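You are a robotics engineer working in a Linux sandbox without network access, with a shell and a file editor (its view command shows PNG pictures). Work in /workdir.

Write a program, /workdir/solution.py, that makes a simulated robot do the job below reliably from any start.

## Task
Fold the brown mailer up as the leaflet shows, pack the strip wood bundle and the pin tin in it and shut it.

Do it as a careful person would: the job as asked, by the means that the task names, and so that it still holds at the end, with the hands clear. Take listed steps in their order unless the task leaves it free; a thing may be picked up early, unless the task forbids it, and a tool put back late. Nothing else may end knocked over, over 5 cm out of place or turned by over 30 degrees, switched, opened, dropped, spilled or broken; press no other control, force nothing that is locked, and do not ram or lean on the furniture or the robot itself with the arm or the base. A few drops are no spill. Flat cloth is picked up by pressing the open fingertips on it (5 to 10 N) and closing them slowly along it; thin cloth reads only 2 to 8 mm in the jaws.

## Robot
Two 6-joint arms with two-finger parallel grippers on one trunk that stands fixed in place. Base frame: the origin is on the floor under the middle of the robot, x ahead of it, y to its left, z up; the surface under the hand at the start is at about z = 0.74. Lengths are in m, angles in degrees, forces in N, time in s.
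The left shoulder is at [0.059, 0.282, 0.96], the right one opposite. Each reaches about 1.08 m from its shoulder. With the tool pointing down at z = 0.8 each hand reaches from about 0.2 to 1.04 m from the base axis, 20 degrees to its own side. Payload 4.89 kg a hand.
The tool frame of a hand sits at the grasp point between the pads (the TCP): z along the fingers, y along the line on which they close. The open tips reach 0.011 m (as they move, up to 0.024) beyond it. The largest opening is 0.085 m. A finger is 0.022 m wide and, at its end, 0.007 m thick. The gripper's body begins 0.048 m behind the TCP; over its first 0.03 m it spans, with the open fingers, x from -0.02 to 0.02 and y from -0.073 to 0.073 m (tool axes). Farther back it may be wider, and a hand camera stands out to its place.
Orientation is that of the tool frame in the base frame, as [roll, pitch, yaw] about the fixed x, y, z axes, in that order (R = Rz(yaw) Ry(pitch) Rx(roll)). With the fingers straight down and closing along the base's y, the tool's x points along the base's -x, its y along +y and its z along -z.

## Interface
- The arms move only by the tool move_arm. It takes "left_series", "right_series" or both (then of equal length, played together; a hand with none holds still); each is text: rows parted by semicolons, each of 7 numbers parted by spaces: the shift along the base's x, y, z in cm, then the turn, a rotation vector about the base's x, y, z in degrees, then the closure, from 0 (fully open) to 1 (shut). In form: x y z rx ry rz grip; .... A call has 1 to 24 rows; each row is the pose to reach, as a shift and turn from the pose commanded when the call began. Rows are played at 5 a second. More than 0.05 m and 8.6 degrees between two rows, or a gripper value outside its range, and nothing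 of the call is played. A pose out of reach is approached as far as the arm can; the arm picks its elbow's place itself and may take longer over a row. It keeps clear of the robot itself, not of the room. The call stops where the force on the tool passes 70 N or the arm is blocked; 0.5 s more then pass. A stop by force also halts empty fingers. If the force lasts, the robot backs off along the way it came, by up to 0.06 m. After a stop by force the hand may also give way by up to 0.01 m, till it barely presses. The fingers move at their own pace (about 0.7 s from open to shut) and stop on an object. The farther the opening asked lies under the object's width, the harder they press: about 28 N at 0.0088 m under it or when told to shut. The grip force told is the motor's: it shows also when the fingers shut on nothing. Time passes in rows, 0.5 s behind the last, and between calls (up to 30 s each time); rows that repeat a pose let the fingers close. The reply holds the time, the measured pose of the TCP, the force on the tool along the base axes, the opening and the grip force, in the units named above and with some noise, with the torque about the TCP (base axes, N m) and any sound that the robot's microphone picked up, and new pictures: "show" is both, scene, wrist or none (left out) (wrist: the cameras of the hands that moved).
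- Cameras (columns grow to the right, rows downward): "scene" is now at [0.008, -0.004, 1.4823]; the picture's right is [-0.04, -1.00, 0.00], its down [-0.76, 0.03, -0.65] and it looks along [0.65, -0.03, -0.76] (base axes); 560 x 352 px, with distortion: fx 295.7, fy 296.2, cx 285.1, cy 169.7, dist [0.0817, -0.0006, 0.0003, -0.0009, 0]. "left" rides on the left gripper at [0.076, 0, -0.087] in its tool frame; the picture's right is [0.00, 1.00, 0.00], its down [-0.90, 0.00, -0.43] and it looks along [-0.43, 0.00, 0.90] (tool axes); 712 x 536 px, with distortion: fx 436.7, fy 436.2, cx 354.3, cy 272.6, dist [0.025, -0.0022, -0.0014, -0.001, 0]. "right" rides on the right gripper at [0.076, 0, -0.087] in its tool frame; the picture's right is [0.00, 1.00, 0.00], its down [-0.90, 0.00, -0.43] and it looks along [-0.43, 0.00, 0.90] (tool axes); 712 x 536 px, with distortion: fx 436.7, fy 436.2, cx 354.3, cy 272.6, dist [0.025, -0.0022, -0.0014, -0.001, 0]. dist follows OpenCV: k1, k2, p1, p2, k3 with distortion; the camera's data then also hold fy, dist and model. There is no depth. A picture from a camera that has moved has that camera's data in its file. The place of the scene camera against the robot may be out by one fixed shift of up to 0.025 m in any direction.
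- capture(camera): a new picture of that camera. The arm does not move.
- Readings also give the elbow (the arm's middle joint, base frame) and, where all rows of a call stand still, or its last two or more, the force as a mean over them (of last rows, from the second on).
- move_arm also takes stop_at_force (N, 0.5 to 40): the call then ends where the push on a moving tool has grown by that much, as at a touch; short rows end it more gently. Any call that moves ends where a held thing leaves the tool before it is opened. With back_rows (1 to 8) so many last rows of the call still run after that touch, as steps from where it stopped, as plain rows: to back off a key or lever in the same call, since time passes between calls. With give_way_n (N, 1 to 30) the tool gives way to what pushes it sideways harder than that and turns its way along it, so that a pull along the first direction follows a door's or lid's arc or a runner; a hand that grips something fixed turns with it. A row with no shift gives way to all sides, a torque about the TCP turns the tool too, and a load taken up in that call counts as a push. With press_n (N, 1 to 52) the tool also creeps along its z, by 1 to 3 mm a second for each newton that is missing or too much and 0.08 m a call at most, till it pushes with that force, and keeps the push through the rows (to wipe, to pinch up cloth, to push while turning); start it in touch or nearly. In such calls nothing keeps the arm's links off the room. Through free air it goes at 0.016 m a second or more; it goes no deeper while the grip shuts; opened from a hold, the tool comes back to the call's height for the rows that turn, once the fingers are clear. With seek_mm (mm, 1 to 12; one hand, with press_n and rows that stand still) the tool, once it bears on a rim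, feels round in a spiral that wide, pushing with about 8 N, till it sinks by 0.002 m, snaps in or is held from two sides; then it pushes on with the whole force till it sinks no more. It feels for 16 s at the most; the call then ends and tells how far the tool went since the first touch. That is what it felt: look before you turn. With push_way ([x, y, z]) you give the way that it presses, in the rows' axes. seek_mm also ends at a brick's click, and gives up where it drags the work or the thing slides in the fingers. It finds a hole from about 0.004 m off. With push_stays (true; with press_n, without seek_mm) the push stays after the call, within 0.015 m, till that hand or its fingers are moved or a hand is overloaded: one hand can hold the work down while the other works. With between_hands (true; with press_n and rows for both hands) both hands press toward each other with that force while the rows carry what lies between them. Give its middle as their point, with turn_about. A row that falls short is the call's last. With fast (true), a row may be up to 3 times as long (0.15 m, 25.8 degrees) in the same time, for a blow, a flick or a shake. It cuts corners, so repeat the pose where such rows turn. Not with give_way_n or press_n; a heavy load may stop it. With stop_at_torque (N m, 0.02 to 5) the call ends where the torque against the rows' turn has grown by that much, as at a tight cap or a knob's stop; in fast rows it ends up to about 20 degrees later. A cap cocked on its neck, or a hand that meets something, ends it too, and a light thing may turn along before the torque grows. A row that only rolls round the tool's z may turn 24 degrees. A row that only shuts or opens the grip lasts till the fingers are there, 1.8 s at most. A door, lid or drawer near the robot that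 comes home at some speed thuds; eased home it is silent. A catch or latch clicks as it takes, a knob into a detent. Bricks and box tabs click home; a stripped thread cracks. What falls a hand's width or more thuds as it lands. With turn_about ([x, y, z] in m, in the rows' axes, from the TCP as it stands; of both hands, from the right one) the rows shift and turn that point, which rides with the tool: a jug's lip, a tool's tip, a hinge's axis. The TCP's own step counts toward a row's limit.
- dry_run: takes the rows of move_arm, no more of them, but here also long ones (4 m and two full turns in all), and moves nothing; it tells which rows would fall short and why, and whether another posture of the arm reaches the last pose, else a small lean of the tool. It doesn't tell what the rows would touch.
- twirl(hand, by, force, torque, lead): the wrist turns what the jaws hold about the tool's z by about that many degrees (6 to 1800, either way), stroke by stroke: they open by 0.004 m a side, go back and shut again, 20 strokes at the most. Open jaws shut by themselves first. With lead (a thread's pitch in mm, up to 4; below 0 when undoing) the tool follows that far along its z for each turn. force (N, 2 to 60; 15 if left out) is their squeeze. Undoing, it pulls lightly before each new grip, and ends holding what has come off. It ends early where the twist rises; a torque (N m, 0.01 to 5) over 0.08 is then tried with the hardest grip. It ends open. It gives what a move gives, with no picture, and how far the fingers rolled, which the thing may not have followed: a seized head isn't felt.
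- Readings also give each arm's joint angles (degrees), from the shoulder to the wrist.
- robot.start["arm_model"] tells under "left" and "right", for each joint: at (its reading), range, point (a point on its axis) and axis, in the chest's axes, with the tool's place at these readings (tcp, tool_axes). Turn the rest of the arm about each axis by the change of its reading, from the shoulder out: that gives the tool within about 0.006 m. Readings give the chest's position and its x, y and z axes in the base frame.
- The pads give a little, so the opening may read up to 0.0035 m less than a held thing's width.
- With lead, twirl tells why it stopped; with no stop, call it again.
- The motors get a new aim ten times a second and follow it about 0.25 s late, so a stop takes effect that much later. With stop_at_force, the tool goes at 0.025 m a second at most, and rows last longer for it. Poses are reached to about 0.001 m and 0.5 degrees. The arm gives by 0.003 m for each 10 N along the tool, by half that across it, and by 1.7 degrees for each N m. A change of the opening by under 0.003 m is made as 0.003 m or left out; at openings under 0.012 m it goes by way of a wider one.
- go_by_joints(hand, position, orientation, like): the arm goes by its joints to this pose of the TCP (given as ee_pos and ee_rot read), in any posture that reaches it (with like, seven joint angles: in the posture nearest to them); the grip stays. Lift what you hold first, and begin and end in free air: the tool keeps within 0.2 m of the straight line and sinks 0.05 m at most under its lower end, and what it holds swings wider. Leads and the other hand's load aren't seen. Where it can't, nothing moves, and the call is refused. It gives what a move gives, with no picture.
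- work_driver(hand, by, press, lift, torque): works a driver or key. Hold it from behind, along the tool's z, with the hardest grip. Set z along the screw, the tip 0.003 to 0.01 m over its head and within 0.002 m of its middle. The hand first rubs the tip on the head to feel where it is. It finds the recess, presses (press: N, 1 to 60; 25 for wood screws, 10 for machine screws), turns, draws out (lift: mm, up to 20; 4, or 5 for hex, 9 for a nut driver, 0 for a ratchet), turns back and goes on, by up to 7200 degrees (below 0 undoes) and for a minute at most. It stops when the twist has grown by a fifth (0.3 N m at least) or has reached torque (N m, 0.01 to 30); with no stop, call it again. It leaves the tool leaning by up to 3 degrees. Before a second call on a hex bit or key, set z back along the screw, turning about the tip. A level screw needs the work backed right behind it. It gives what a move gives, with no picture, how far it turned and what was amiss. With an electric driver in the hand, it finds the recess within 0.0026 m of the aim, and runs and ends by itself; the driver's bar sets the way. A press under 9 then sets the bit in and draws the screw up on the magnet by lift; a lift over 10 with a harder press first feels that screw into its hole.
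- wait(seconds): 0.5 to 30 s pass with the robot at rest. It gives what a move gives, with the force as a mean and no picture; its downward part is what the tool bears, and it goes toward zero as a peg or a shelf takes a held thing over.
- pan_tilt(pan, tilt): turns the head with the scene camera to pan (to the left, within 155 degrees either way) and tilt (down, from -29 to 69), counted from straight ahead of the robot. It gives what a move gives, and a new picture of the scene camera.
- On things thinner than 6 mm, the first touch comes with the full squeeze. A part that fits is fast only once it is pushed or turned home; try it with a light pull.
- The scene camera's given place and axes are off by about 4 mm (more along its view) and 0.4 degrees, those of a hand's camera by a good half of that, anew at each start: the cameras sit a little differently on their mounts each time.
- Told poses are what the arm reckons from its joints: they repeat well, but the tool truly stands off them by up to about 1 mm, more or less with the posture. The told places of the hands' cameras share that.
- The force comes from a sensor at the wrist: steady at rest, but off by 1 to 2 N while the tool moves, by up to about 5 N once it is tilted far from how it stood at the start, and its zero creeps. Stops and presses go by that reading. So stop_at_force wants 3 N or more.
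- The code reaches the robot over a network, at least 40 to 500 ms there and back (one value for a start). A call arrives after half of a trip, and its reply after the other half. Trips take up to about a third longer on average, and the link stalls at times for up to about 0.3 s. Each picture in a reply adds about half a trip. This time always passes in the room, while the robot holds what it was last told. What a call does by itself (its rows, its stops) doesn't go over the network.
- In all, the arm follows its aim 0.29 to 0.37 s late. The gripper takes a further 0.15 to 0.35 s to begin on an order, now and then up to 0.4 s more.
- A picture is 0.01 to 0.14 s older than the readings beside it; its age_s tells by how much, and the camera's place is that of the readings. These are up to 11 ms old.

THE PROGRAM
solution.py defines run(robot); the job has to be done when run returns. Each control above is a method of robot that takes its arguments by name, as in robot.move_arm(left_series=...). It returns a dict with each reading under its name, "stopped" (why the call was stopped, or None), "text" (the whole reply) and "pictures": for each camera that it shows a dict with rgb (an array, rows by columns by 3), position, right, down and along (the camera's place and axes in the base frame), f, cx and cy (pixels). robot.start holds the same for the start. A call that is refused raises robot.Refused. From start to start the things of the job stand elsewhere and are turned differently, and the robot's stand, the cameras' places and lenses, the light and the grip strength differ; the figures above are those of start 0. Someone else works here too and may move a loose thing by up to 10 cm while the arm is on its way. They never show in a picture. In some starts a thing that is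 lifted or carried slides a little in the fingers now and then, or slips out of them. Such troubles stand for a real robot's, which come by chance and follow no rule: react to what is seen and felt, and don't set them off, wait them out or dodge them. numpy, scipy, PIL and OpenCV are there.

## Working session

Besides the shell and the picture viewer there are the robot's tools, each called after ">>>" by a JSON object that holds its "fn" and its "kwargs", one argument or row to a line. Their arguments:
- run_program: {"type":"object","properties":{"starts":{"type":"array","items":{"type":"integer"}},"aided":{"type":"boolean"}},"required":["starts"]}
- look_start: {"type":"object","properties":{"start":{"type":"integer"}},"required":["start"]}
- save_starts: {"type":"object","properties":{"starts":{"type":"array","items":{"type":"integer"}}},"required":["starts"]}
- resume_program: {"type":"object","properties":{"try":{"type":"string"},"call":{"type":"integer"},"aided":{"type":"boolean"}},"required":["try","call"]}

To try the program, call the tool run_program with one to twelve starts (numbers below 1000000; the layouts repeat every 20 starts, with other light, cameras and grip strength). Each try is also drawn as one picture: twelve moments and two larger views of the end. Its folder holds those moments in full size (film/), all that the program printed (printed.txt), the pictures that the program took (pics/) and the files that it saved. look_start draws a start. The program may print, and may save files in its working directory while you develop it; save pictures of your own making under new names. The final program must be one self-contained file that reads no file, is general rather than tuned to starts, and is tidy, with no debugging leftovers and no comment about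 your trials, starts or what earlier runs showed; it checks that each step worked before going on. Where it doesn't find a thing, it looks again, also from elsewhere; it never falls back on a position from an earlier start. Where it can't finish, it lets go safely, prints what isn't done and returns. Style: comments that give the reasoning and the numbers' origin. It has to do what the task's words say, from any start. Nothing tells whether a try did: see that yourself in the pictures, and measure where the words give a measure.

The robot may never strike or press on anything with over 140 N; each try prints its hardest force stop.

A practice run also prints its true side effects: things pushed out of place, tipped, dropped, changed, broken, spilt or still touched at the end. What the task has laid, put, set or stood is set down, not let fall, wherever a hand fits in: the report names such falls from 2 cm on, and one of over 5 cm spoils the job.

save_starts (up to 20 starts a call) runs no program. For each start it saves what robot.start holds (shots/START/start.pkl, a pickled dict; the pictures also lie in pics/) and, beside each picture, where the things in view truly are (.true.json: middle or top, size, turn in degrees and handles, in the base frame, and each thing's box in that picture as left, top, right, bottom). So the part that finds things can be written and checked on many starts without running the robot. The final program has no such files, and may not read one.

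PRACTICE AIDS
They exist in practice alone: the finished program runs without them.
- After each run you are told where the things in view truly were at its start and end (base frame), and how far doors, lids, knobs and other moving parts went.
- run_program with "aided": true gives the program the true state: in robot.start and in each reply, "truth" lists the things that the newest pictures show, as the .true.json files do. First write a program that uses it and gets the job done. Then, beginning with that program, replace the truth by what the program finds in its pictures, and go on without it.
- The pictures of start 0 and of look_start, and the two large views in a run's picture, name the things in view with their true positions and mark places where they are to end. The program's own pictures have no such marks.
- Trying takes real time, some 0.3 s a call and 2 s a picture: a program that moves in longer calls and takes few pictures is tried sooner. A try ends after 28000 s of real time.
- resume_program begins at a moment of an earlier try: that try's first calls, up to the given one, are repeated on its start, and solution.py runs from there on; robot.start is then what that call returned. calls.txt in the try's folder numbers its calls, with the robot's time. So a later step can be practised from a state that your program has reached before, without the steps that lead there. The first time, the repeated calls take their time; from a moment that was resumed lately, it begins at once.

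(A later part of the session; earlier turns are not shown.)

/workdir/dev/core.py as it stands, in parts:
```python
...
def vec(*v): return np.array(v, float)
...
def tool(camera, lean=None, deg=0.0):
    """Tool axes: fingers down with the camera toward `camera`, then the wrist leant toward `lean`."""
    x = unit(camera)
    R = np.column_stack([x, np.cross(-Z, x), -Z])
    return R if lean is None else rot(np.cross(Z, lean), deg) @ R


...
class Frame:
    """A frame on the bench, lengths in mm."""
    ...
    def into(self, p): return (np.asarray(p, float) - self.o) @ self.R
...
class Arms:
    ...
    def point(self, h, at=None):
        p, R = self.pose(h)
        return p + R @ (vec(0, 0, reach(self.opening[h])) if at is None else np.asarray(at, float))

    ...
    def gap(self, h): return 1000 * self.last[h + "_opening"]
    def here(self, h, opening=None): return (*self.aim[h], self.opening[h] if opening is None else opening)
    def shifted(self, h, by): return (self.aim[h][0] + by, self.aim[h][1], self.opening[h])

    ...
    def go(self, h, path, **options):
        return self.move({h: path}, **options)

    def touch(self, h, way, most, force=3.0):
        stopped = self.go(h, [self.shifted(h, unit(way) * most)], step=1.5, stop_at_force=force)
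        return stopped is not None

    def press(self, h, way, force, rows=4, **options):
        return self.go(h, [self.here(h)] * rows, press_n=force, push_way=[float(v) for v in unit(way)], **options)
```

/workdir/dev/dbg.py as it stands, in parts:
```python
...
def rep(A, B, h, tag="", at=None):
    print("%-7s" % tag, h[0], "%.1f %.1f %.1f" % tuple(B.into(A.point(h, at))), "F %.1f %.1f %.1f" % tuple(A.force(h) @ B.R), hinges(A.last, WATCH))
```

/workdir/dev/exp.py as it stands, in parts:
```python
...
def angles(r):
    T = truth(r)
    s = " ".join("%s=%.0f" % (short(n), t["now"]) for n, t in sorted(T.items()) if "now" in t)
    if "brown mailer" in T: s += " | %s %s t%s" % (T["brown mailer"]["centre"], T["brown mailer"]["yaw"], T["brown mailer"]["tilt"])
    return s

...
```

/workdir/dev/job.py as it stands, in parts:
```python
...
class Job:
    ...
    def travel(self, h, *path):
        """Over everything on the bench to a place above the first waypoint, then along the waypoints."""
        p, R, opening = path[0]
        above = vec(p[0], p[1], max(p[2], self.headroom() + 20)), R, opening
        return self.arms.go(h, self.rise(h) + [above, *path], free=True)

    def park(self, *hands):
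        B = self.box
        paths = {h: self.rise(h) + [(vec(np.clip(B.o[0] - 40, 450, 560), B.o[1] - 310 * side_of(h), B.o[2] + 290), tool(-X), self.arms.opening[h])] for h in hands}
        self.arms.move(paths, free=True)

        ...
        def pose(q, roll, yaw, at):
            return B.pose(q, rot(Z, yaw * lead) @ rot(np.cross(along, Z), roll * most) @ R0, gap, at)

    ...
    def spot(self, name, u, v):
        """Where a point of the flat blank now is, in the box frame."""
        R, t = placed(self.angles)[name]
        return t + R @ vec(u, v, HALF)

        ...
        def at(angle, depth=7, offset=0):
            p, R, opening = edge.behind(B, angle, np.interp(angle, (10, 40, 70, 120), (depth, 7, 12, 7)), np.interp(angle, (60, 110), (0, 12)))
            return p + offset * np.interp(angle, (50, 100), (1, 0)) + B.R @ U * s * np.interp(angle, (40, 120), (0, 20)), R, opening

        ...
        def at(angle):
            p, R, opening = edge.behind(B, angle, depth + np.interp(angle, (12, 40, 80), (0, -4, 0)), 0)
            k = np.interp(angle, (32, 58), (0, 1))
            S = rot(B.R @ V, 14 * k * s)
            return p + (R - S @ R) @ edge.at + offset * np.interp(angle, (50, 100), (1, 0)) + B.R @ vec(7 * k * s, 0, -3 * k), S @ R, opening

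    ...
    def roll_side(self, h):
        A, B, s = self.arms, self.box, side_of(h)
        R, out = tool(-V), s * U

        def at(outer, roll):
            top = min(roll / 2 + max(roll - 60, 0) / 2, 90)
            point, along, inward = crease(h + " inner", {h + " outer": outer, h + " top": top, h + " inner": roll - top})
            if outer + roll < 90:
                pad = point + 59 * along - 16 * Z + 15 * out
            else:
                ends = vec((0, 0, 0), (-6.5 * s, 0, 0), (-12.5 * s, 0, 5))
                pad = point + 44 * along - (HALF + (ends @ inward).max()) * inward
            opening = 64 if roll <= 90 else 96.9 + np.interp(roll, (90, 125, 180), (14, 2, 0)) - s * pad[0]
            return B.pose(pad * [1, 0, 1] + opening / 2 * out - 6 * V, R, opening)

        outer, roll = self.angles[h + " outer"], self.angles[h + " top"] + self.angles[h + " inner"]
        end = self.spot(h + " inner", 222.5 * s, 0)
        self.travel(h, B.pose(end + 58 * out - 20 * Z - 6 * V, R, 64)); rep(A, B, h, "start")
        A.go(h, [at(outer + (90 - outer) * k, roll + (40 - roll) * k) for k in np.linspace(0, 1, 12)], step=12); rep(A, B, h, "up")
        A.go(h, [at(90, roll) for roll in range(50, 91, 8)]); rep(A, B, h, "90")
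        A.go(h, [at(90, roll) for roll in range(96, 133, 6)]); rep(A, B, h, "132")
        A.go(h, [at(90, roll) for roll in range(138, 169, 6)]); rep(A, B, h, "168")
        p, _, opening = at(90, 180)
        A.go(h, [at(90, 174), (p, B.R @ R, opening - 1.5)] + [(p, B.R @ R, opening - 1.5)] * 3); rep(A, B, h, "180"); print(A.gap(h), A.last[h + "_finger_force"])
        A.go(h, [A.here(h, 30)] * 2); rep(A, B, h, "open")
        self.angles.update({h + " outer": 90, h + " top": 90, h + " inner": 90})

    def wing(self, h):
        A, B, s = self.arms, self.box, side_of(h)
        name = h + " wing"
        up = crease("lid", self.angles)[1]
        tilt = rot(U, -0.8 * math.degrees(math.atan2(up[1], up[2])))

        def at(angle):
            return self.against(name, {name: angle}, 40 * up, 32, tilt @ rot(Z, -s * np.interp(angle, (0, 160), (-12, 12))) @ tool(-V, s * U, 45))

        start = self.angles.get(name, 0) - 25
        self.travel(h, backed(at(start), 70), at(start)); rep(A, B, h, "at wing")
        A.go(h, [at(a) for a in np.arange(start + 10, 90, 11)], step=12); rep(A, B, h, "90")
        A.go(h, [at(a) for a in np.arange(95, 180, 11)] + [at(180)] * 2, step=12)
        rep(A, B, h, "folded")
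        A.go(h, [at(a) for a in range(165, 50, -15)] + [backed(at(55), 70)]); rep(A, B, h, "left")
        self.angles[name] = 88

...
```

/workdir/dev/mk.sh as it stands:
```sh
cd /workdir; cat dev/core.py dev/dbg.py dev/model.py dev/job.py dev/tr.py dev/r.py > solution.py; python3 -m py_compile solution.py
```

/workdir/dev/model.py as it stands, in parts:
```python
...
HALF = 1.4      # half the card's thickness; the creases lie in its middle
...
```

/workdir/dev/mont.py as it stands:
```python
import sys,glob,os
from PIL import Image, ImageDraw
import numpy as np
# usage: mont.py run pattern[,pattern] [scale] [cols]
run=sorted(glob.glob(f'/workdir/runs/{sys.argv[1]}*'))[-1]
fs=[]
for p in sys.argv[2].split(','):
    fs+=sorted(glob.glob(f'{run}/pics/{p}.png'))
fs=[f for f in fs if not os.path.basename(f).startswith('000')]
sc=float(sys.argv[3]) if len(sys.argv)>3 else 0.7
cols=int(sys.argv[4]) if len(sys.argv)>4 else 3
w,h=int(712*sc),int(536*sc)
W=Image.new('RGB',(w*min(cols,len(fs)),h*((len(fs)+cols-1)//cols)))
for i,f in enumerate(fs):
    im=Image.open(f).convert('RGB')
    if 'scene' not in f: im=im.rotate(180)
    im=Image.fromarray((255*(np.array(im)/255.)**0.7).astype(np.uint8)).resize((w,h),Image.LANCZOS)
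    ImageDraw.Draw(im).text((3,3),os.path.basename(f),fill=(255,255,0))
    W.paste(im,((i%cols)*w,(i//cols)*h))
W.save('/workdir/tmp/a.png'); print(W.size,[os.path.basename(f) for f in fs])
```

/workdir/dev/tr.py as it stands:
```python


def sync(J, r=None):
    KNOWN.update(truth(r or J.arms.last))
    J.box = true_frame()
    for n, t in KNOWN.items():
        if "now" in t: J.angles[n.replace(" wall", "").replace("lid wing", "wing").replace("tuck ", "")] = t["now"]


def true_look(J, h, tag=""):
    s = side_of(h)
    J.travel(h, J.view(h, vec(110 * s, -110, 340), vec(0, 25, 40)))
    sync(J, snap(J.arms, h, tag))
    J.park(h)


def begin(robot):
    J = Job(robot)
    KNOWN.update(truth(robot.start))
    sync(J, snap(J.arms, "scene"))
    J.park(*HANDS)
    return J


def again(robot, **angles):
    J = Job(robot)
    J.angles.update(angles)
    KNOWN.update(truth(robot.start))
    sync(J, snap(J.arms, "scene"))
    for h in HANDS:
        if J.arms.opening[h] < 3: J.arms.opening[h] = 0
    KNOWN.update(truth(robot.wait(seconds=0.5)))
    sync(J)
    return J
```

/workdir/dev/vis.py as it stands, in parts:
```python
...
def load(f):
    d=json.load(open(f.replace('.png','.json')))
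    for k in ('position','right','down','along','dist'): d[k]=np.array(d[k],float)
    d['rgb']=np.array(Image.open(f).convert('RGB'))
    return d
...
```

>>> {"fn": "resume_program", "kwargs": {
  "try": "024_start4",
  "call": 86,
  "aided": true
}}

```text
start 4: the program ran to its end; ended at 277 s after 22 calls; force stops 0; side effects: mailer right front ear is still touched; mailer right back ear is still touched; picture: runs/027_start4/film.png
truly, at the start (base frame, m): brown mailer middle [0.635, -0.137, 0.741], turned -92.0 degrees; strip wood bundle middle [0.724, 0.182, 0.749], turned 26.0 degrees; brown mailer inside top [0.639, -0.137, 0.743], turned -92.0 degrees; pin tin middle [0.698, -0.461, 0.749], turned -95.0 degrees; brown mailer left inner wall middle [0.643, 0.056, 0.741], turned to -0.0 degrees (shut 90.0, open 0.0); brown mailer left wall top middle [0.641, 0.023, 0.741], turned to -0.0 degrees (shut 90.0, open 0.0); brown mailer left outer wall middle [0.64, -0.011, 0.741], turned to -0.0 degrees (shut 90.0, open 0.0); brown mailer left back ear middle [0.72, -0.025, 0.741], turned to 0.0 degrees (shut 90.0, open 0.0); brown mailer left front ear middle [0.559, -0.019, 0.741], turned to -0.0 degrees (shut 90.0, open 0.0); brown mailer right inner wall middle [0.628, -0.33, 0.741], turned to -0.0 degrees (shut 90.0, open 0.0); brown mailer right wall top middle [0.63, -0.298, 0.741], turned to -0.0 degrees (shut 90.0, open 0.0); brown mailer right outer wall middle [0.631, -0.264, 0.741], turned to -0.0 degrees (shut 90.0, open 0.0); brown mailer left lid wing middle [0.802, -0.037, 0.741], turned to 0.0 degrees (shut 90.0, open 0.0); brown mailer right front ear middle [0.551, -0.249, 0.741], turned to -0.0 degrees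 (shut 90.0, open 0.0); brown mailer right back ear middle [0.712, -0.255, 0.741], turned to 0.0 degrees (shut 90.0, open 0.0); brown mailer back wall middle [0.718, -0.14, 0.741], turned to -0.0 degrees (shut 90.0, open 0.0)
truly, at the end (base frame, m): brown mailer middle [0.639, -0.138, 0.742], turned -91.0 degrees; strip wood bundle middle [0.724, 0.182, 0.749], turned 26.0 degrees; brown mailer inside top [0.643, -0.138, 0.744], turned -91.0 degrees; pin tin middle [0.698, -0.461, 0.749], turned -95.0 degrees; brown mailer right back ear middle [0.665, -0.234, 0.77], turned to 84.3 degrees (shut 90.0, open 0.0); brown mailer right front ear middle [0.609, -0.233, 0.77], turned to 83.5 degrees (shut 90.0, open 0.0); brown mailer right outer wall middle [0.637, -0.265, 0.742], turned to 0.9 degrees (shut 90.0, open 0.0); brown mailer right lid wing middle [0.713, -0.247, 0.845], turned to 3.2 degrees (shut 90.0, open 0.0); brown mailer right wall top middle [0.636, -0.299, 0.742], turned to 0.0 degrees (shut 90.0, open 0.0); brown mailer back wall middle [0.689, -0.139, 0.773], turned to 91.7 degrees (shut 90.0, open 0.0); brown mailer front wall middle [0.588, -0.138, 0.772], turned to 91.7 degrees (shut 90.0, open 0.0); brown mailer right inner wall middle [0.636, -0.332, 0.742], turned to -0.0 degrees (shut 90.0, open 0.0); brown mailer lid middle [0.716, -0.14, 0.845], turned to -34.6 degrees (shut 90.0, open 0.0); brown mailer left inner wall middle [0.64, -0.069, 0.794], turned to 74.0 degrees (shut 90.0, open 0.0); brown mailer tuck flap middle [0.757, -0.141, 0.909], turned to -0.8 degrees (shut 90.0, open 0.0); brown mailer left front ear middle [0.612, -0.045, 0.771], turned to 89.2 degrees (shut 90.0, open 0.0)
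truly, parts that move: brown mailer left inner wall turns from 90 (shut) to 0 (open) degrees: -0 at the start, -0 to 112 on the way, 74 at the end; brown mailer left wall top turns from 90 (shut) to 0 (open) degrees: -0 at the start, -0 to 67.9 on the way, 51 at the end; brown mailer left outer wall turns from 90 (shut) to 0 (open) degrees: -0 at the start, -0 to 90.4 on the way, 89.5 at the end; brown mailer left back ear turns from 90 (shut) to 0 (open) degrees: 0 at the start, 0 to 89.9 on the way, 89.2 at the end; brown mailer left front ear turns from 90 (shut) to 0 (open) degrees: -0 at the start, -0 to 89.9 on the way, 89.2 at the end; brown mailer right inner wall turns from 90 (shut) to 0 (open) degrees: -0 at the start, -0 to -0 on the way, -0 at the end; brown mailer right wall top turns from 90 (shut) to 0 (open) degrees: -0 at the start, -0 to -0 on the way, 0 at the end; brown mailer right outer wall turns from 90 (shut) to 0 (open) degrees: -0 at the start, -0 to 0.9 on the way, 0.9 at the end
  SNAP  scene BW=71 FW=77 LBE=81 LFE=85 LOW=40 LID=-35 RBE=84 RFE=82 RLW=3 | [0.639, -0.138, 0.741] -91.0 t0
on ears r 95.3 -0.4 58.8 F 0.3 0.3 2.7 BW=72 FW=78 RBE=84 RFE=83 RLW=3
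half    r 96.4 -0.9 55.2 F -0.4 0.6 2.3 BW=79 FW=82 RBE=83 RFE=82 RLW=3
shut    r 96.3 -0.6 49.8 F 0.2 0.2 3.9 BW=84 FW=86 RBE=83 RFE=82 RLW=3
held    r 96.0 -1.0 44.3 F 0.5 -0.8 7.7 BW=91 FW=93 RBE=84 RFE=83 RLW=3
  SNAP  right BW=91 FW=93 LBE=86 LFE=88 LID=-35 RBE=84 RFE=83 RLW=3 TF=-1 | [0.639, -0.138, 0.741] -91.0 t0
  SNAP  left BW=91 FW=93 LBE=86 LFE=88 LID=-35 RBE=84 RFE=83 RLW=3 TF=-1 | [0.639, -0.138, 0.741] -91.0 t0
start   l -246.2 -5.9 67.7 F 0.0 -0.4 -0.3 BW=93 FW=93 LIW=1 LOW=36 LWT=1
up      l -103.3 -6.0 108.0 F -2.1 -0.3 -0.1 BW=93 LBE=90 LFE=90 LIW=13 LOW=90 LWT=24
90      l -77.5 -6.0 68.5 F -1.2 -1.4 2.6 FW=93 LBE=90 LFE=90 LIW=22 LOW=90 LWT=65
132     l -76.5 -5.8 34.4 F 0.7 0.1 1.7 BW=91 FW=91 LBE=90 LFE=90 LIW=64 LOW=90 LWT=68
STOP stopped in row 6 (left hand): the held thing left the tool; the commanded p
168     l -87.5 -5.9 19.6 F 1.0 0.0 1.2 FW=91 LBE=90 LFE=90 LIW=100 LOW=90 LWT=68
180     l -92.2 -6.4 18.4 F 0.0 -0.7 2.3 FW=91 LBE=90 LFE=90 LIW=112 LOW=90 LWT=68
9.2 1.3
open    l -92.2 -6.3 18.2 F 0.7 -0.1 0.2 FW=91 LBE=89 LFE=89 LIW=102 LOW=90 LWT=64
  SNAP  left BW=92 FW=92 LIW=76 LWT=51 LID=-35 RBE=84 RFE=84 RLW=3 ROW=1 TF=-1 | [0.639, -0.138, 0.743] -91.0 t1
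```

```bash
cd /workdir; tail -24 runs/027_start4/calls.txt; python3 - <<'E'
import pickle
T=pickle.load(open('runs/027_start4/trace.pkl','rb'))
for t in T: print(t[0],{h:len(r) for h,r in t[1].items()},t[2] and t[2][:60])
E
ls runs/027_start4/pics; python3 dev/mont.py 027 '*right,*left' 0.7 3
```

```text
85 227.6 s capture
86 229.9 s move_arm
87 230.0 s capture
88 231.1 s wait
89 232.2 s move_arm
90 235.1 s move_arm
91 236.6 s move_arm
92 238.9 s move_arm
93 246.0 s move_arm
94 247.5 s move_arm
95 247.6 s capture
96 247.7 s capture
97 250.1 s move_arm
98 255.4 s move_arm
99 257.4 s move_arm
100 259.4 s move_arm
101 261.5 s move_arm
102 263.3 s move_arm
103 265.0 s move_arm
104 266.5 s move_arm
105 270.5 s move_arm
106 273.9 s move_arm
107 274.0 s capture
108 277.3 s move_arm
232.2 {'left': 2} None
235.1 {'right': 11} None
236.6 {'right': 8} stopped in row 3 (right hand): the force on the tool changed
238.9 {'right': 6} None
246.0 {'right': 6} None
247.5 {'right': 4} None
250.1 {'left': 8} None
255.4 {'left': 23} None
257.4 {'left': 6} None
259.4 {'left': 7} None
261.5 {'left': 6} stopped in row 6 (left hand): the held thing left the tool; 
263.3 {'left': 1} None
265.0 {'left': 5} None
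266.5 {'left': 2} None
270.5 {'left': 12} None
273.9 {'left': 9} None
277.3 {'left': 8} None
119_scene.json
119_scene.png
128_right.json
128_right.png
129_left.json
129_left.png
142_left.json
142_left.png
(1494, 375) ['128_right.png', '129_left.png', '142_left.png']
```

View /workdir/tmp/a.png

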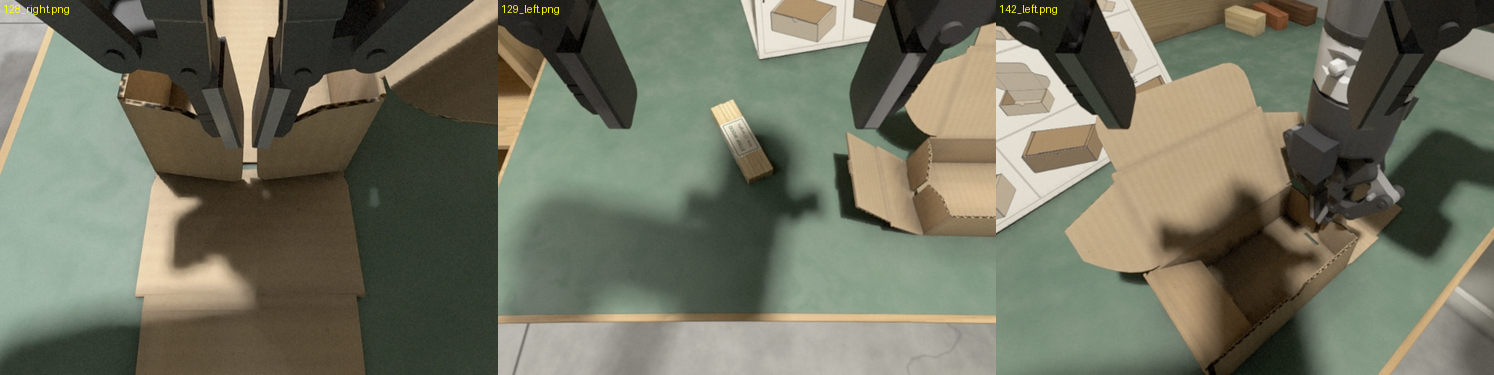

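```bash
cd /workdir; python3 - <<'E'
s=open('dev/job.py').read()
old=s[s.index('        outer, roll = self.angles[h + " outer"], self'):s.index('    def wing(self, h):')]
new='''        outer, roll = self.angles[h + " outer"], self.angles[h + " top"] + self.angles[h + " inner"]
        end = self.spot(h + " inner", 222.5 * s, 0)
        if not SKIP:
            self.travel(h, B.pose(end + 58 * out - 20 * Z - 6 * V, R, 64)); rep(A, B, h, "start")
            A.go(h, [at(outer + (90 - outer) * k, roll + (40 - roll) * k) for k in np.linspace(0, 1, 12)], step=12); rep(A, B, h, "up")
            A.go(h, [at(90, roll) for roll in range(50, 91, 8)]); rep(A, B, h, "90")

        def both(z, opening):
            return B.pose(vec(s * (45 + opening / 2), -6, z), R, opening)

        A.go(h, [both(70, o) for o in (64, 57, 50, 43, 36, 36)]); rep(A, B, h, "over")
        for z in (66, 64, 62, 60):
            A.go(h, [both(z, 36)] * 3); rep(A, B, h, "strip")
        A.go(h, [both(69, 36)] + [both(69, o) for o in (43, 50, 57, 64, 64)]); rep(A, B, h, "back")
        A.go(h, [at(90, roll) for roll in range(96, 133, 6)]); rep(A, B, h, "132")
        A.go(h, [at(90, roll) for roll in range(138, 169, 6)]); rep(A, B, h, "168")
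        p, _, opening = at(90, 180)
        A.go(h, [at(90, 174), (p, B.R @ R, opening - 1.5)] + [(p, B.R @ R, opening - 1.5)] * 3); rep(A, B, h, "180"); print(A.gap(h), A.last[h + "_finger_force"])
        A.go(h, [A.here(h, 30)] * 2); rep(A, B, h, "open")
        self.angles.update({h + " outer": 90, h + " top": 90, h + " inner": 90})

'''
s=s.replace(old,new)
open('dev/job.py','w').write(s)
E
cat > dev/r.py <<'E'
SKIP = True
def run(robot):
    global WATCH
    J = again(robot, front=90, back=90, lid=-35)
    J.box = Frame([639, -138, 740], -91)
    J.arms.opening["left"] = 64
    J.angles.update({"left outer": 40, "left top": 3, "left inner": 3})
    WATCH = ("left", "front wall", "back wall")
    J.roll_side("left")
    J.park("left")
    true_look(J, "left")
E
sh dev/mk.sh
```

```text
(no output)
```

>>> {"fn": "resume_program", "kwargs": {
  "try": "027_start4",
  "call": 99,
  "aided": true
}}

```text
start 4: the program ran to its end; ended at 286 s after 16 calls; force stops 0; side effects: mailer right front ear is still touched; mailer right back ear is still touched; picture: runs/028_start4/film.png
truly, at the start (base frame, m): brown mailer middle [0.635, -0.137, 0.741], turned -92.0 degrees; strip wood bundle middle [0.724, 0.182, 0.749], turned 26.0 degrees; brown mailer inside top [0.639, -0.137, 0.743], turned -92.0 degrees; pin tin middle [0.698, -0.461, 0.749], turned -95.0 degrees; brown mailer left inner wall middle [0.643, 0.056, 0.741], turned to -0.0 degrees (shut 90.0, open 0.0); brown mailer left wall top middle [0.641, 0.023, 0.741], turned to -0.0 degrees (shut 90.0, open 0.0); brown mailer left outer wall middle [0.64, -0.011, 0.741], turned to -0.0 degrees (shut 90.0, open 0.0); brown mailer left back ear middle [0.72, -0.025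, 0.741], turned to 0.0 degrees (shut 90.0, open 0.0); brown mailer left front ear middle [0.559, -0.019, 0.741], turned to -0.0 degrees (shut 90.0, open 0.0); brown mailer right inner wall middle [0.628, -0.33, 0.741], turned to -0.0 degrees (shut 90.0, open 0.0); brown mailer right wall top middle [0.63, -0.298, 0.741], turned to -0.0 degrees (shut 90.0, open 0.0); brown mailer right outer wall middle [0.631, -0.264, 0.741], turned to -0.0 degrees (shut 90.0, open 0.0); brown mailer left lid wing middle [0.802, -0.037, 0.741], turned to 0.0 degrees (shut 90.0, open 0.0); brown mailer right front ear middle [0.551, -0.249, 0.741], turned to -0.0 degrees (shut 90.0, open 0.0); brown mailer right back ear middle [0.712, -0.255, 0.741], turned to 0.0 degrees (shut 90.0, open 0.0); brown mailer back wall middle [0.718, -0.14, 0.741], turned to -0.0 degrees (shut 90.0, open 0.0)
truly, at the end (base frame, m): brown mailer middle [0.639, -0.136, 0.742], turned -91.0 degrees; strip wood bundle middle [0.724, 0.182, 0.749], turned 26.0 degrees; brown mailer inside top [0.643, -0.136, 0.743], turned -91.0 degrees; pin tin middle [0.698, -0.461, 0.749], turned -95.0 degrees; brown mailer right back ear middle [0.665, -0.232, 0.77], turned to 81.8 degrees (shut 90.0, open 0.0); brown mailer right front ear middle [0.608, -0.231, 0.77], turned to 81.1 degrees (shut 90.0, open 0.0); brown mailer right outer wall middle [0.636, -0.263, 0.742], turned to 0.6 degrees (shut 90.0, open 0.0); brown mailer right lid wing middle [0.713, -0.244, 0.845], turned to 3.2 degrees (shut 90.0, open 0.0); brown mailer right wall top middle [0.636, -0.296, 0.742], turned to 0.0 degrees (shut 90.0, open 0.0); brown mailer back wall middle [0.689, -0.137, 0.772], turned to 91.4 degrees (shut 90.0,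 open 0.0); brown mailer right inner wall middle [0.635, -0.329, 0.742], turned to -0.0 degrees (shut 90.0, open 0.0); brown mailer front wall middle [0.588, -0.135, 0.772], turned to 91.3 degrees (shut 90.0, open 0.0); brown mailer lid middle [0.716, -0.138, 0.844], turned to -34.7 degrees (shut 90.0, open 0.0); brown mailer left inner wall middle [0.64, -0.072, 0.793], turned to 36.1 degrees (shut 90.0, open 0.0); brown mailer tuck flap middle [0.758, -0.138, 0.908], turned to -0.8 degrees (shut 90.0, open 0.0); brown mailer left wall top middle [0.64, -0.041, 0.803], turned to 78.5 degrees (shut 90.0, open 0.0)
truly, parts that move: brown mailer left inner wall turns from 90 (shut) to 0 (open) degrees: -0 at the start, -0 to 68.1 on the way, 36.1 at the end; brown mailer left wall top turns from 90 (shut) to 0 (open) degrees: -0 at the start, -0 to 97.7 on the way, 78.5 at the end; brown mailer left outer wall turns from 90 (shut) to 0 (open) degrees: -0 at the start, -0 to 90.4 on the way, 89 at the end; brown mailer left back ear turns from 90 (shut) to 0 (open) degrees: 0 at the start, 0 to 89.9 on the way, 89.4 at the end; brown mailer left front ear turns from 90 (shut) to 0 (open) degrees: -0 at the start, -0 to 89.9 on the way, 89.4 at the end; brown mailer right inner wall turns from 90 (shut) to 0 (open) degrees: -0 at the start, -0 to -0 on the way, -0 at the end; brown mailer right wall top turns from 90 (shut) to 0 (open) degrees: -0 at the start, -0 to -0 on the way, 0 at the end; brown mailer right outer wall turns from 90 (shut) to 0 (open) degrees: -0 at the start, -0 to 0.6 on the way, 0.6 at the end
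  SNAP  scene FW=93 LBE=90 LFE=90 LIW=22 LOW=90 LWT=65 RBE=84 RFE=83 RLW=3 | [0.639, -0.138, 0.741] -91.0 t0
over    l -63.7 -6.5 69.0 F -0.3 0.7 1.3 FW=93 LBE=90 LFE=90 LIW=20 LOW=90 LWT=68
strip   l -63.4 -6.4 65.9 F 0.1 0.3 5.4 FW=93 LBE=90 LFE=90 LIW=21 LOW=90 LWT=70
strip   l -63.4 -6.5 65.6 F -0.5 -0.3 7.8 FW=93 LBE=90 LFE=90 LIW=20 LOW=90 LWT=71
strip   l -63.5 -6.6 65.4 F -1.2 -1.4 11.6 FW=93 LBE=90 LFE=90 LIW=19 LOW=90 LWT=72
strip   l -63.6 -6.6 65.2 F -1.8 -2.0 14.3 FW=93 LBE=90 LFE=90 LIW=19 LOW=90 LWT=73
back    l -77.1 -6.6 67.9 F 0.9 0.0 1.4 FW=93 LBE=89 LFE=90 LIW=18 LOW=89 LWT=71
132     l -77.5 -6.2 32.2 F 0.3 -0.1 2.3 BW=91 FW=91 LBE=89 LFE=89 LIW=35 LOW=89 LWT=98
168     l -86.0 -6.3 22.5 F 5.4 -1.4 9.9 FW=91 LBE=89 LFE=89 LIW=63 LOW=89 LWT=98
180     l -88.5 -6.4 22.3 F 9.2 -0.8 10.3 FW=91 LBE=89 LFE=89 LIW=68 LOW=89 LWT=94
22.0 21.7
open    l -88.5 -6.6 23.9 F 0.7 -0.6 0.7 FW=91 LBE=89 LFE=89 LIW=66 LOW=89 LWT=90
  SNAP  left BW=91 FW=91 LIW=36 LWT=81 LID=-35 RBE=82 RFE=81 RLW=3 TF=-1 | [0.639, -0.136, 0.742] -91.0 t0
```

```bash
cd /workdir; python3 - <<'E'
s=open('dev/job.py').read()
old=s[s.index('        def both(z, opening):'):s.index('    def wing(self, h):')]
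new='''        A.go(h, [at(90, roll) for roll in range(96, 133, 6)]); rep(A, B, h, "132")
        A.go(h, [at(90, roll) for roll in range(138, 157, 6)]); rep(A, B, h, "156")

        def pinch(opening, z):
            return B.pose(vec(s * (96.9 - opening / 2), -6, z), R, opening)

        for opening, z in ((27, 7), (20, 7), (13, 7), (9, 7), (9, 5), (9, 3), (4, 3)):
            A.go(h, [pinch(opening, z)] * 2); rep(A, B, h, "pinch"); print(A.gap(h), A.last[h + "_finger_force"])
        A.go(h, [A.here(h, 30)] * 2); rep(A, B, h, "open")
        self.angles.update({h + " outer": 90, h + " top": 90, h + " inner": 90})

'''
s=s.replace(old,new)
s=s.replace("pad = point + 44 * along - (HALF","pad = point + np.interp(roll, (90, 156), (42, 55)) * along - (HALF")
open('dev/job.py','w').write(s)
E
cat > dev/r.py <<'E'
SKIP = True
def run(robot):
    global WATCH
    J = again(robot, front=90, back=90, lid=-35)
    A, B = J.arms, Frame([639, -138, 740], -91)
    J.box = B
    J.arms.opening["left"] = 64
    J.angles.update({"left outer": 40, "left top": 3, "left inner": 3})
    WATCH = ("left", "front wall", "back wall")
    rep(A, B, "right", "holder")
    p = B.into(A.point("right"))
    A.go("right", [B.pose(p + 1.5 * Z, tool(U), A.opening["right"] + 4)] * 2)
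    rep(A, B, "right", "holder")
    J.roll_side("left")
    J.park("left")
    true_look(J, "left")
E
sh dev/mk.sh
```

```text
(no output)
```

>>> {"fn": "resume_program", "kwargs": {
  "try": "027_start4",
  "call": 99,
  "aided": true
}}

```text
start 4: the program ran to its end; ended at 286 s after 18 calls; force stops 0; side effects: mailer right front ear is still touched; mailer right back ear is still touched; picture: runs/029_start4/film.png
truly, at the start (base frame, m): brown mailer middle [0.635, -0.137, 0.741], turned -92.0 degrees; strip wood bundle middle [0.724, 0.182, 0.749], turned 26.0 degrees; brown mailer inside top [0.639, -0.137, 0.743], turned -92.0 degrees; pin tin middle [0.698, -0.461, 0.749], turned -95.0 degrees; brown mailer left inner wall middle [0.643, 0.056, 0.741], turned to -0.0 degrees (shut 90.0, open 0.0); brown mailer left wall top middle [0.641, 0.023, 0.741], turned to -0.0 degrees (shut 90.0, open 0.0); brown mailer left outer wall middle [0.64, -0.011, 0.741], turned to -0.0 degrees (shut 90.0, open 0.0); brown mailer left back ear middle [0.72, -0.025, 0.741], turned to 0.0 degrees (shut 90.0, open 0.0); brown mailer left front ear middle [0.559, -0.019, 0.741], turned to -0.0 degrees (shut 90.0, open 0.0); brown mailer right inner wall middle [0.628, -0.33, 0.741], turned to -0.0 degrees (shut 90.0, open 0.0); brown mailer right wall top middle [0.63, -0.298, 0.741], turned to -0.0 degrees (shut 90.0, open 0.0); brown mailer right outer wall middle [0.631, -0.264, 0.741], turned to -0.0 degrees (shut 90.0, open 0.0); brown mailer left lid wing middle [0.802, -0.037, 0.741], turned to 0.0 degrees (shut 90.0, open 0.0); brown mailer right front ear middle [0.551, -0.249, 0.741], turned to -0.0 degrees (shut 90.0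, open 0.0); brown mailer right back ear middle [0.712, -0.255, 0.741], turned to 0.0 degrees (shut 90.0, open 0.0); brown mailer back wall middle [0.718, -0.14, 0.741], turned to -0.0 degrees (shut 90.0, open 0.0)
truly, at the end (base frame, m): brown mailer middle [0.639, -0.138, 0.741], turned -91.0 degrees; strip wood bundle middle [0.724, 0.182, 0.749], turned 26.0 degrees; brown mailer inside top [0.643, -0.138, 0.743], turned -91.0 degrees; pin tin middle [0.698, -0.461, 0.749], turned -95.0 degrees; brown mailer right back ear middle [0.666, -0.234, 0.77], turned to 82.1 degrees (shut 90.0, open 0.0); brown mailer right front ear middle [0.609, -0.233, 0.77], turned to 81.1 degrees (shut 90.0, open 0.0); brown mailer right outer wall middle [0.637, -0.264, 0.742], turned to 0.0 degrees (shut 90.0, open 0.0); brown mailer right lid wing middle [0.714, -0.246, 0.845], turned to 3.2 degrees (shut 90.0, open 0.0); brown mailer right wall top middle [0.636, -0.298, 0.742], turned to 0.0 degrees (shut 90.0, open 0.0); brown mailer back wall middle [0.69, -0.138, 0.772], turned to 90.9 degrees (shut 90.0, open 0.0); brown mailer front wall middle [0.588, -0.137, 0.772], turned to 91.0 degrees (shut 90.0, open 0.0); brown mailer right inner wall middle [0.636, -0.331, 0.742], turned to -0.0 degrees (shut 90.0, open 0.0); brown mailer lid middle [0.717, -0.139, 0.844], turned to -34.8 degrees (shut 90.0, open 0.0); brown mailer tuck flap middle [0.76, -0.139, 0.907], turned to -0.8 degrees (shut 90.0, open 0.0); brown mailer left inner wall middle [0.64, -0.049, 0.775], turned to 107.4 degrees (shut 90.0, open 0.0); brown mailer left wall top middle [0.64, -0.045, 0.804], turned to 71.6 degrees (shut 90.0, open 0.0)
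truly, parts that move: brown mailer left inner wall turns from 90 (shut) to 0 (open) degrees: -0 at the start, -0 to 109.7 on the way, 107.4 at the end; brown mailer left wall top turns from 90 (shut) to 0 (open) degrees: -0 at the start, -0 to 79.4 on the way, 71.6 at the end; brown mailer left outer wall turns from 90 (shut) to 0 (open) degrees: -0 at the start, -0 to 90.4 on the way, 89.8 at the end; brown mailer left back ear turns from 90 (shut) to 0 (open) degrees: 0 at the start, 0 to 0 on the way, 0 at the end; brown mailer left front ear turns from 90 (shut) to 0 (open) degrees: -0 at the start, -0 to 89.9 on the way, 89.5 at the end; brown mailer right inner wall turns from 90 (shut) to 0 (open) degrees: -0 at the start, -0 to -0 on the way, -0 at the end; brown mailer right wall top turns from 90 (shut) to 0 (open) degrees: -0 at the start, -0 to -0 on the way, 0 at the end; brown mailer right outer wall turns from 90 (shut) to 0 (open) degrees: -0 at the start, -0 to 0.1 on the way, 0 at the end
  SNAP  scene BW=92 FW=93 LFE=90 LIW=22 LOW=90 LWT=65 RBE=84 RFE=83 RLW=3 | [0.639, -0.138, 0.741] -91.0 t0
holder  r 96.0 0.9 42.6 F 0.7 0.9 14.5 BW=92 FW=93 LFE=90 LIW=22 LOW=90 LWT=65
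holder  r 95.5 -0.0 41.7 F 0.2 1.8 9.8 BW=92 FW=93 LFE=90 LIW=21 LOW=90 LWT=67
132     l -74.8 -6.0 28.9 F 0.1 0.0 2.0 BW=91 FW=91 LFE=89 LIW=56 LOW=88 LWT=77
STOP stopped in row 4 (left hand): the held thing left the tool; the commanded p
156     l -81.1 -6.2 12.5 F 0.1 0.0 0.0 BW=90 FW=90 LFE=89 LIW=82 LOW=89 LWT=75
pinch   l -83.0 -6.0 7.6 F -0.1 -0.2 1.8 BW=90 FW=90 LFE=90 LIW=83 LOW=90 LWT=79
26.5 0.9
pinch   l -86.8 -5.7 7.0 F 2.2 0.2 0.0 BW=90 FW=90 LFE=89 LIW=90 LOW=89 LWT=79
20.8 2.1
pinch   l -90.9 -5.2 7.3 F -2.1 0.1 1.1 BW=91 FW=91 LFE=90 LIW=104 LOW=90 LWT=71
14.5 4.5
pinch   l -92.7 -6.2 7.6 F -2.3 0.2 -0.4 BW=91 FW=91 LFE=90 LIW=110 LOW=90 LWT=70
9.5 1.9
pinch   l -92.6 -6.2 7.2 F -1.4 -0.4 2.5 BW=91 FW=91 LFE=90 LIW=110 LOW=90 LWT=70
9.2 1.9
pinch   l -92.7 -5.8 4.8 F -1.8 -0.5 2.8 BW=91 FW=91 LFE=90 LIW=109 LOW=90 LWT=71
9.2 1.6
pinch   l -93.0 -5.7 4.6 F 3.2 -0.9 2.3 BW=91 FW=91 LFE=90 LIW=109 LOW=90 LWT=71
9.2 14.5
open    l -92.9 -5.8 5.3 F 0.0 -0.5 -0.2 BW=91 FW=91 LFE=90 LIW=107 LOW=90 LWT=72
  SNAP  left BW=91 FW=91 LIW=107 LWT=72 LID=-35 RBE=82 RFE=81 RLW=3 TF=-1 | [0.639, -0.138, 0.741] -91.0 t0
```

```bash
cd /workdir; tail -8 runs/029_start4/calls.txt
cat > dev/r.py <<'E'
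def run(robot):
    global WATCH
    J = again(robot, front=90, back=90, lid=-35)
    A, B = J.arms, Frame([639, -138, 740], -91)
    J.box = B
    print([k for k in A.last], A.last["text"][-600:])
    J.angles.update({"left outer": 90, "left top": 72, "left inner": 107})
    WATCH = ("left", "front wall", "back wall")
    h = "left"
    J.travel(h, B.pose(vec(-86, -6, 80), tool(-V)), B.pose(vec(-86, -6, 70), tool(-V)))
    A.touch(h, -Z, 10); rep(A, B, h, "touch")
    for f in (10, 20, 30, 45):
        A.press(h, -Z, f, 6); rep(A, B, h, "press"); print([(k, v) for k, v in A.last.items() if "sound" in k])
    A.go(h, [A.shifted(h, 20 * Z)]); rep(A, B, h, "off")
    J.park("left")
    J.park("right")
    true_look(J, "left")
    true_look(J, "right")
E
sh dev/mk.sh
```

```text
110 272.8 s move_arm
111 273.9 s move_arm
112 275.6 s move_arm
113 278.0 s move_arm
114 281.1 s move_arm
115 283.6 s move_arm
116 283.7 s capture
117 286.0 s move_arm
```

>>> {"fn": "resume_program", "kwargs": {
  "try": "029_start4",
  "call": 113,
  "aided": true
}}

```text
start 4: the program ran to its end; ended at 310 s after 17 calls; force stops 0; side effects: none; picture: runs/030_start4/film.png
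truly, at the start (base frame, m): brown mailer middle [0.635, -0.137, 0.741], turned -92.0 degrees; strip wood bundle middle [0.724, 0.182, 0.749], turned 26.0 degrees; brown mailer inside top [0.639, -0.137, 0.743], turned -92.0 degrees; pin tin middle [0.698, -0.461, 0.749], turned -95.0 degrees; brown mailer left inner wall middle [0.643, 0.056, 0.741], turned to -0.0 degrees (shut 90.0, open 0.0); brown mailer left wall top middle [0.641, 0.023, 0.741], turned to -0.0 degrees (shut 90.0, open 0.0); brown mailer left outer wall middle [0.64, -0.011, 0.741], turned to -0.0 degrees (shut 90.0, open 0.0); brown mailer left back ear middle [0.72, -0.025, 0.741], turned to 0.0 degrees (shut 90.0, open 0.0); brown mailer left front ear middle [0.559, -0.019, 0.741], turned to -0.0 degrees (shut 90.0, open 0.0); brown mailer right inner wall middle [0.628, -0.33, 0.741], turned to -0.0 degrees (shut 90.0, open 0.0); brown mailer right wall top middle [0.63, -0.298, 0.741], turned to -0.0 degrees (shut 90.0, open 0.0); brown mailer right outer wall middle [0.631, -0.264, 0.741], turned to -0.0 degrees (shut 90.0, open 0.0); brown mailer left lid wing middle [0.802, -0.037, 0.741], turned to 0.0 degrees (shut 90.0, open 0.0); brown mailer right front ear middle [0.551, -0.249, 0.741], turned to -0.0 degrees (shut 90.0, open 0.0); brown mailer right back ear middle [0.712, -0.255, 0.741], turned to 0.0 degrees (shut 90.0, open 0.0); brown mailer back wall middle [0.718, -0.14, 0.741], turned to -0.0 degrees (shut 90.0, open 0.0)
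truly, at the end (base frame, m): brown mailer middle [0.639, -0.138, 0.741], turned -91.0 degrees; strip wood bundle middle [0.724, 0.182, 0.749], turned 26.0 degrees; brown mailer inside top [0.643, -0.138, 0.743], turned -91.0 degrees; pin tin middle [0.698, -0.461, 0.749], turned -95.0 degrees; brown mailer right lid wing middle [0.717, -0.246, 0.844], turned to 3.2 degrees (shut 90.0, open 0.0); brown mailer left lid wing middle [0.721, -0.032, 0.843], turned to 0.0 degrees (shut 90.0, open 0.0); brown mailer right inner wall middle [0.636, -0.331, 0.742], turned to -0.0 degrees (shut 90.0, open 0.0); brown mailer left wall top middle [0.64, -0.045, 0.802], turned to 94.7 degrees (shut 90.0, open 0.0); brown mailer right wall top middle [0.636, -0.298, 0.742], turned to 0.0 degrees (shut 90.0, open 0.0); brown mailer left front ear middle [0.611, -0.045, 0.771], turned to 89.4 degrees (shut 90.0, open 0.0); brown mailer right front ear middle [0.608, -0.233, 0.771], turned to 81.2 degrees (shut 90.0, open 0.0); brown mailer left outer wall middle [0.64, -0.042, 0.772], turned to 89.6 degrees (shut 90.0, open 0.0); brown mailer left inner wall middle [0.64, -0.049, 0.772], turned to 84.6 degrees (shut 90.0, open 0.0); brown mailer right outer wall middle [0.637, -0.264, 0.742], turned to 0.0 degrees (shut 90.0, open 0.0); brown mailer right back ear middle [0.667, -0.233, 0.771], turned to 82.3 degrees (shut 90.0, open 0.0); brown mailer tuck flap middle [0.764, -0.139, 0.906], turned to -0.8 degrees (shut 90.0, open 0.0)
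truly, parts that move: brown mailer left inner wall turns from 90 (shut) to 0 (open) degrees: -0 at the start, -0 to 109.7 on the way, 84.6 at the end; brown mailer left wall top turns from 90 (shut) to 0 (open) degrees: -0 at the start, -0 to 94.9 on the way, 94.7 at the end; brown mailer left outer wall turns from 90 (shut) to 0 (open) degrees: -0 at the start, -0 to 90.4 on the way, 89.6 at the end; brown mailer left back ear turns from 90 (shut) to 0 (open) degrees: 0 at the start, 0 to 0 on the way, 0 at the end; brown mailer left front ear turns from 90 (shut) to 0 (open) degrees: -0 at the start, -0 to 90 on the way, 89.4 at the end; brown mailer right inner wall turns from 90 (shut) to 0 (open) degrees: -0 at the start, -0 to -0 on the way, -0 at the end; brown mailer right wall top turns from 90 (shut) to 0 (open) degrees: -0 at the start, -0 to -0 on the way, 0 at the end; brown mailer right outer wall turns from 90 (shut) to 0 (open) degrees: -0 at the start, -0 to 0.1 on the way, 0 at the end
  SNAP  scene BW=91 FW=91 LFE=90 LIW=107 LOW=90 LWT=72 RBE=82 RFE=81 RLW=3 | [0.639, -0.138, 0.741] -91.0 t0
['stopped', 'text', 'time_s', 'left_ee_pos', 'left_ee_rot', 'left_contact_force', 'left_mean force', 'left_torque', 'left_opening', 'left_finger_force', 'left_joint angles', 'left_elbow', 'right_ee_pos', 'right_ee_rot', 'right_contact_force', 'right_mean force', 'right_torque', 'right_opening', 'right_finger_force', 'right_joint angles', 'right_elbow', "left joints allow a turn about the tool's z of", 'chest position', 'chest axes', 'head pan, tilt', 'truth', 'pictures', 'arm_model'] 6, 0.0, 79.5, 127.3, 90.1, 27.6]
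left_elbow: [0.332, 0.2638, 1.2471]
right_ee_pos: [0.6375, -0.2334, 0.8079]
right_ee_rot: [179.6, -0.3, -90.6]
right_contact_force: [0.4, -0.2, 4.6]
right_mean force: [0.54, -0.11, 4.53]
right_torque: [0.02, 0.07, 0.01]
right_opening: 0.022
right_finger_force: 0.0
right_joint angles: [5.3, 30.4, 0.0, 104.3, 134.3, 90.3, -84.1]
right_elbow: [0.274, -0.393, 1.326]
left joints allow a turn about the tool's z of: [200.0, -140.0]
chest position: [-0.0001, 0.0, 0.9598]
chest axes: [[1.0, 0.0, 0.0001], [0.0, 1.0, 0.0], [-0.0001, 0.0, 1.0]]
head pan, tilt: [-8.3, 47.4]
touch   l -87.8 -6.7 65.6 F -0.4 0.1 0.5 BW=90 FW=90 LFE=90 LIW=103 LOW=90 LWT=76
  TXT heard: click
press   l -87.4 -6.5 64.6 F 0.5 -2.0 10.1 BW=90 FW=90 LFE=90 LIW=98 LOW=90 LWT=82
[]
press   l -87.2 -6.6 62.4 F -0.0 -4.3 19.3 BW=90 FW=90 LFE=90 LIW=84 LOW=90 LWT=95
[]
press   l -86.5 -6.6 62.1 F -1.6 -6.8 30.1 BW=90 FW=90 LFE=90 LIW=85 LOW=90 LWT=95
[]
press   l -86.1 -6.4 61.2 F -1.6 -9.9 43.3 BW=90 FW=90 LFE=90 LIW=85 LOW=90 LWT=94
[]
off     l -86.8 -6.5 63.0 F 1.8 -1.0 7.2 BW=90 FW=90 LFE=89 LIW=85 LOW=90 LWT=95
  SNAP  left BW=90 FW=90 LFE=89 LIW=85 LOW=90 LWT=95 LID=-35 RBE=82 RFE=81 RLW=3 TF=-1 | [0.639, -0.138, 0.741] -91.0 t0
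  SNAP  right BW=90 FW=90 LFE=89 LIW=85 LOW=90 LWT=95 LID=-35 RBE=82 RFE=81 RLW=3 TF=-1 | [0.639, -0.138, 0.741] -91.0 t0
```

```bash
cd /workdir
tail -20 runs/029_start4/calls.txt | head -16
cat > dev/r.py <<'E'
def run(robot):
    global WATCH
    J = again(robot, front=90, back=90, lid=-35)
    A, B = J.arms, Frame([639, -138, 740], -91)
    J.box = B
    J.angles.update({"left outer": 90, "left top": 72, "left inner": 107})
    WATCH = ("left",)
    h, s, R = "left", -1, tool(-V)
    def pinch(opening, z):
        return B.pose(vec(s * 92.0, -6, z), R, opening)
    A.opening[h] = 9
    rep(A, B, h, "begin")
    for opening, z in ((9, 16), (4, 16), (4, 13), (4, 10), (4, 7), (0, 7), (0, 4)):
        A.go(h, [pinch(opening, z)] * 2); rep(A, B, h, "pinch"); print(A.gap(h), A.last[h + "_finger_force"])
    A.go(h, [A.here(h, 30)] * 2); rep(A, B, h, "open")
E
sh dev/mk.sh
```

```text
98 255.4 s move_arm
99 257.4 s move_arm
100 257.4 s capture
101 258.5 s wait
102 260.3 s move_arm
103 262.4 s move_arm
104 264.4 s move_arm
105 265.3 s move_arm
106 266.4 s move_arm
107 268.2 s move_arm
108 269.9 s move_arm
109 271.7 s move_arm
110 272.8 s move_arm
111 273.9 s move_arm
112 275.6 s move_arm
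113 278.0 s move_arm
```

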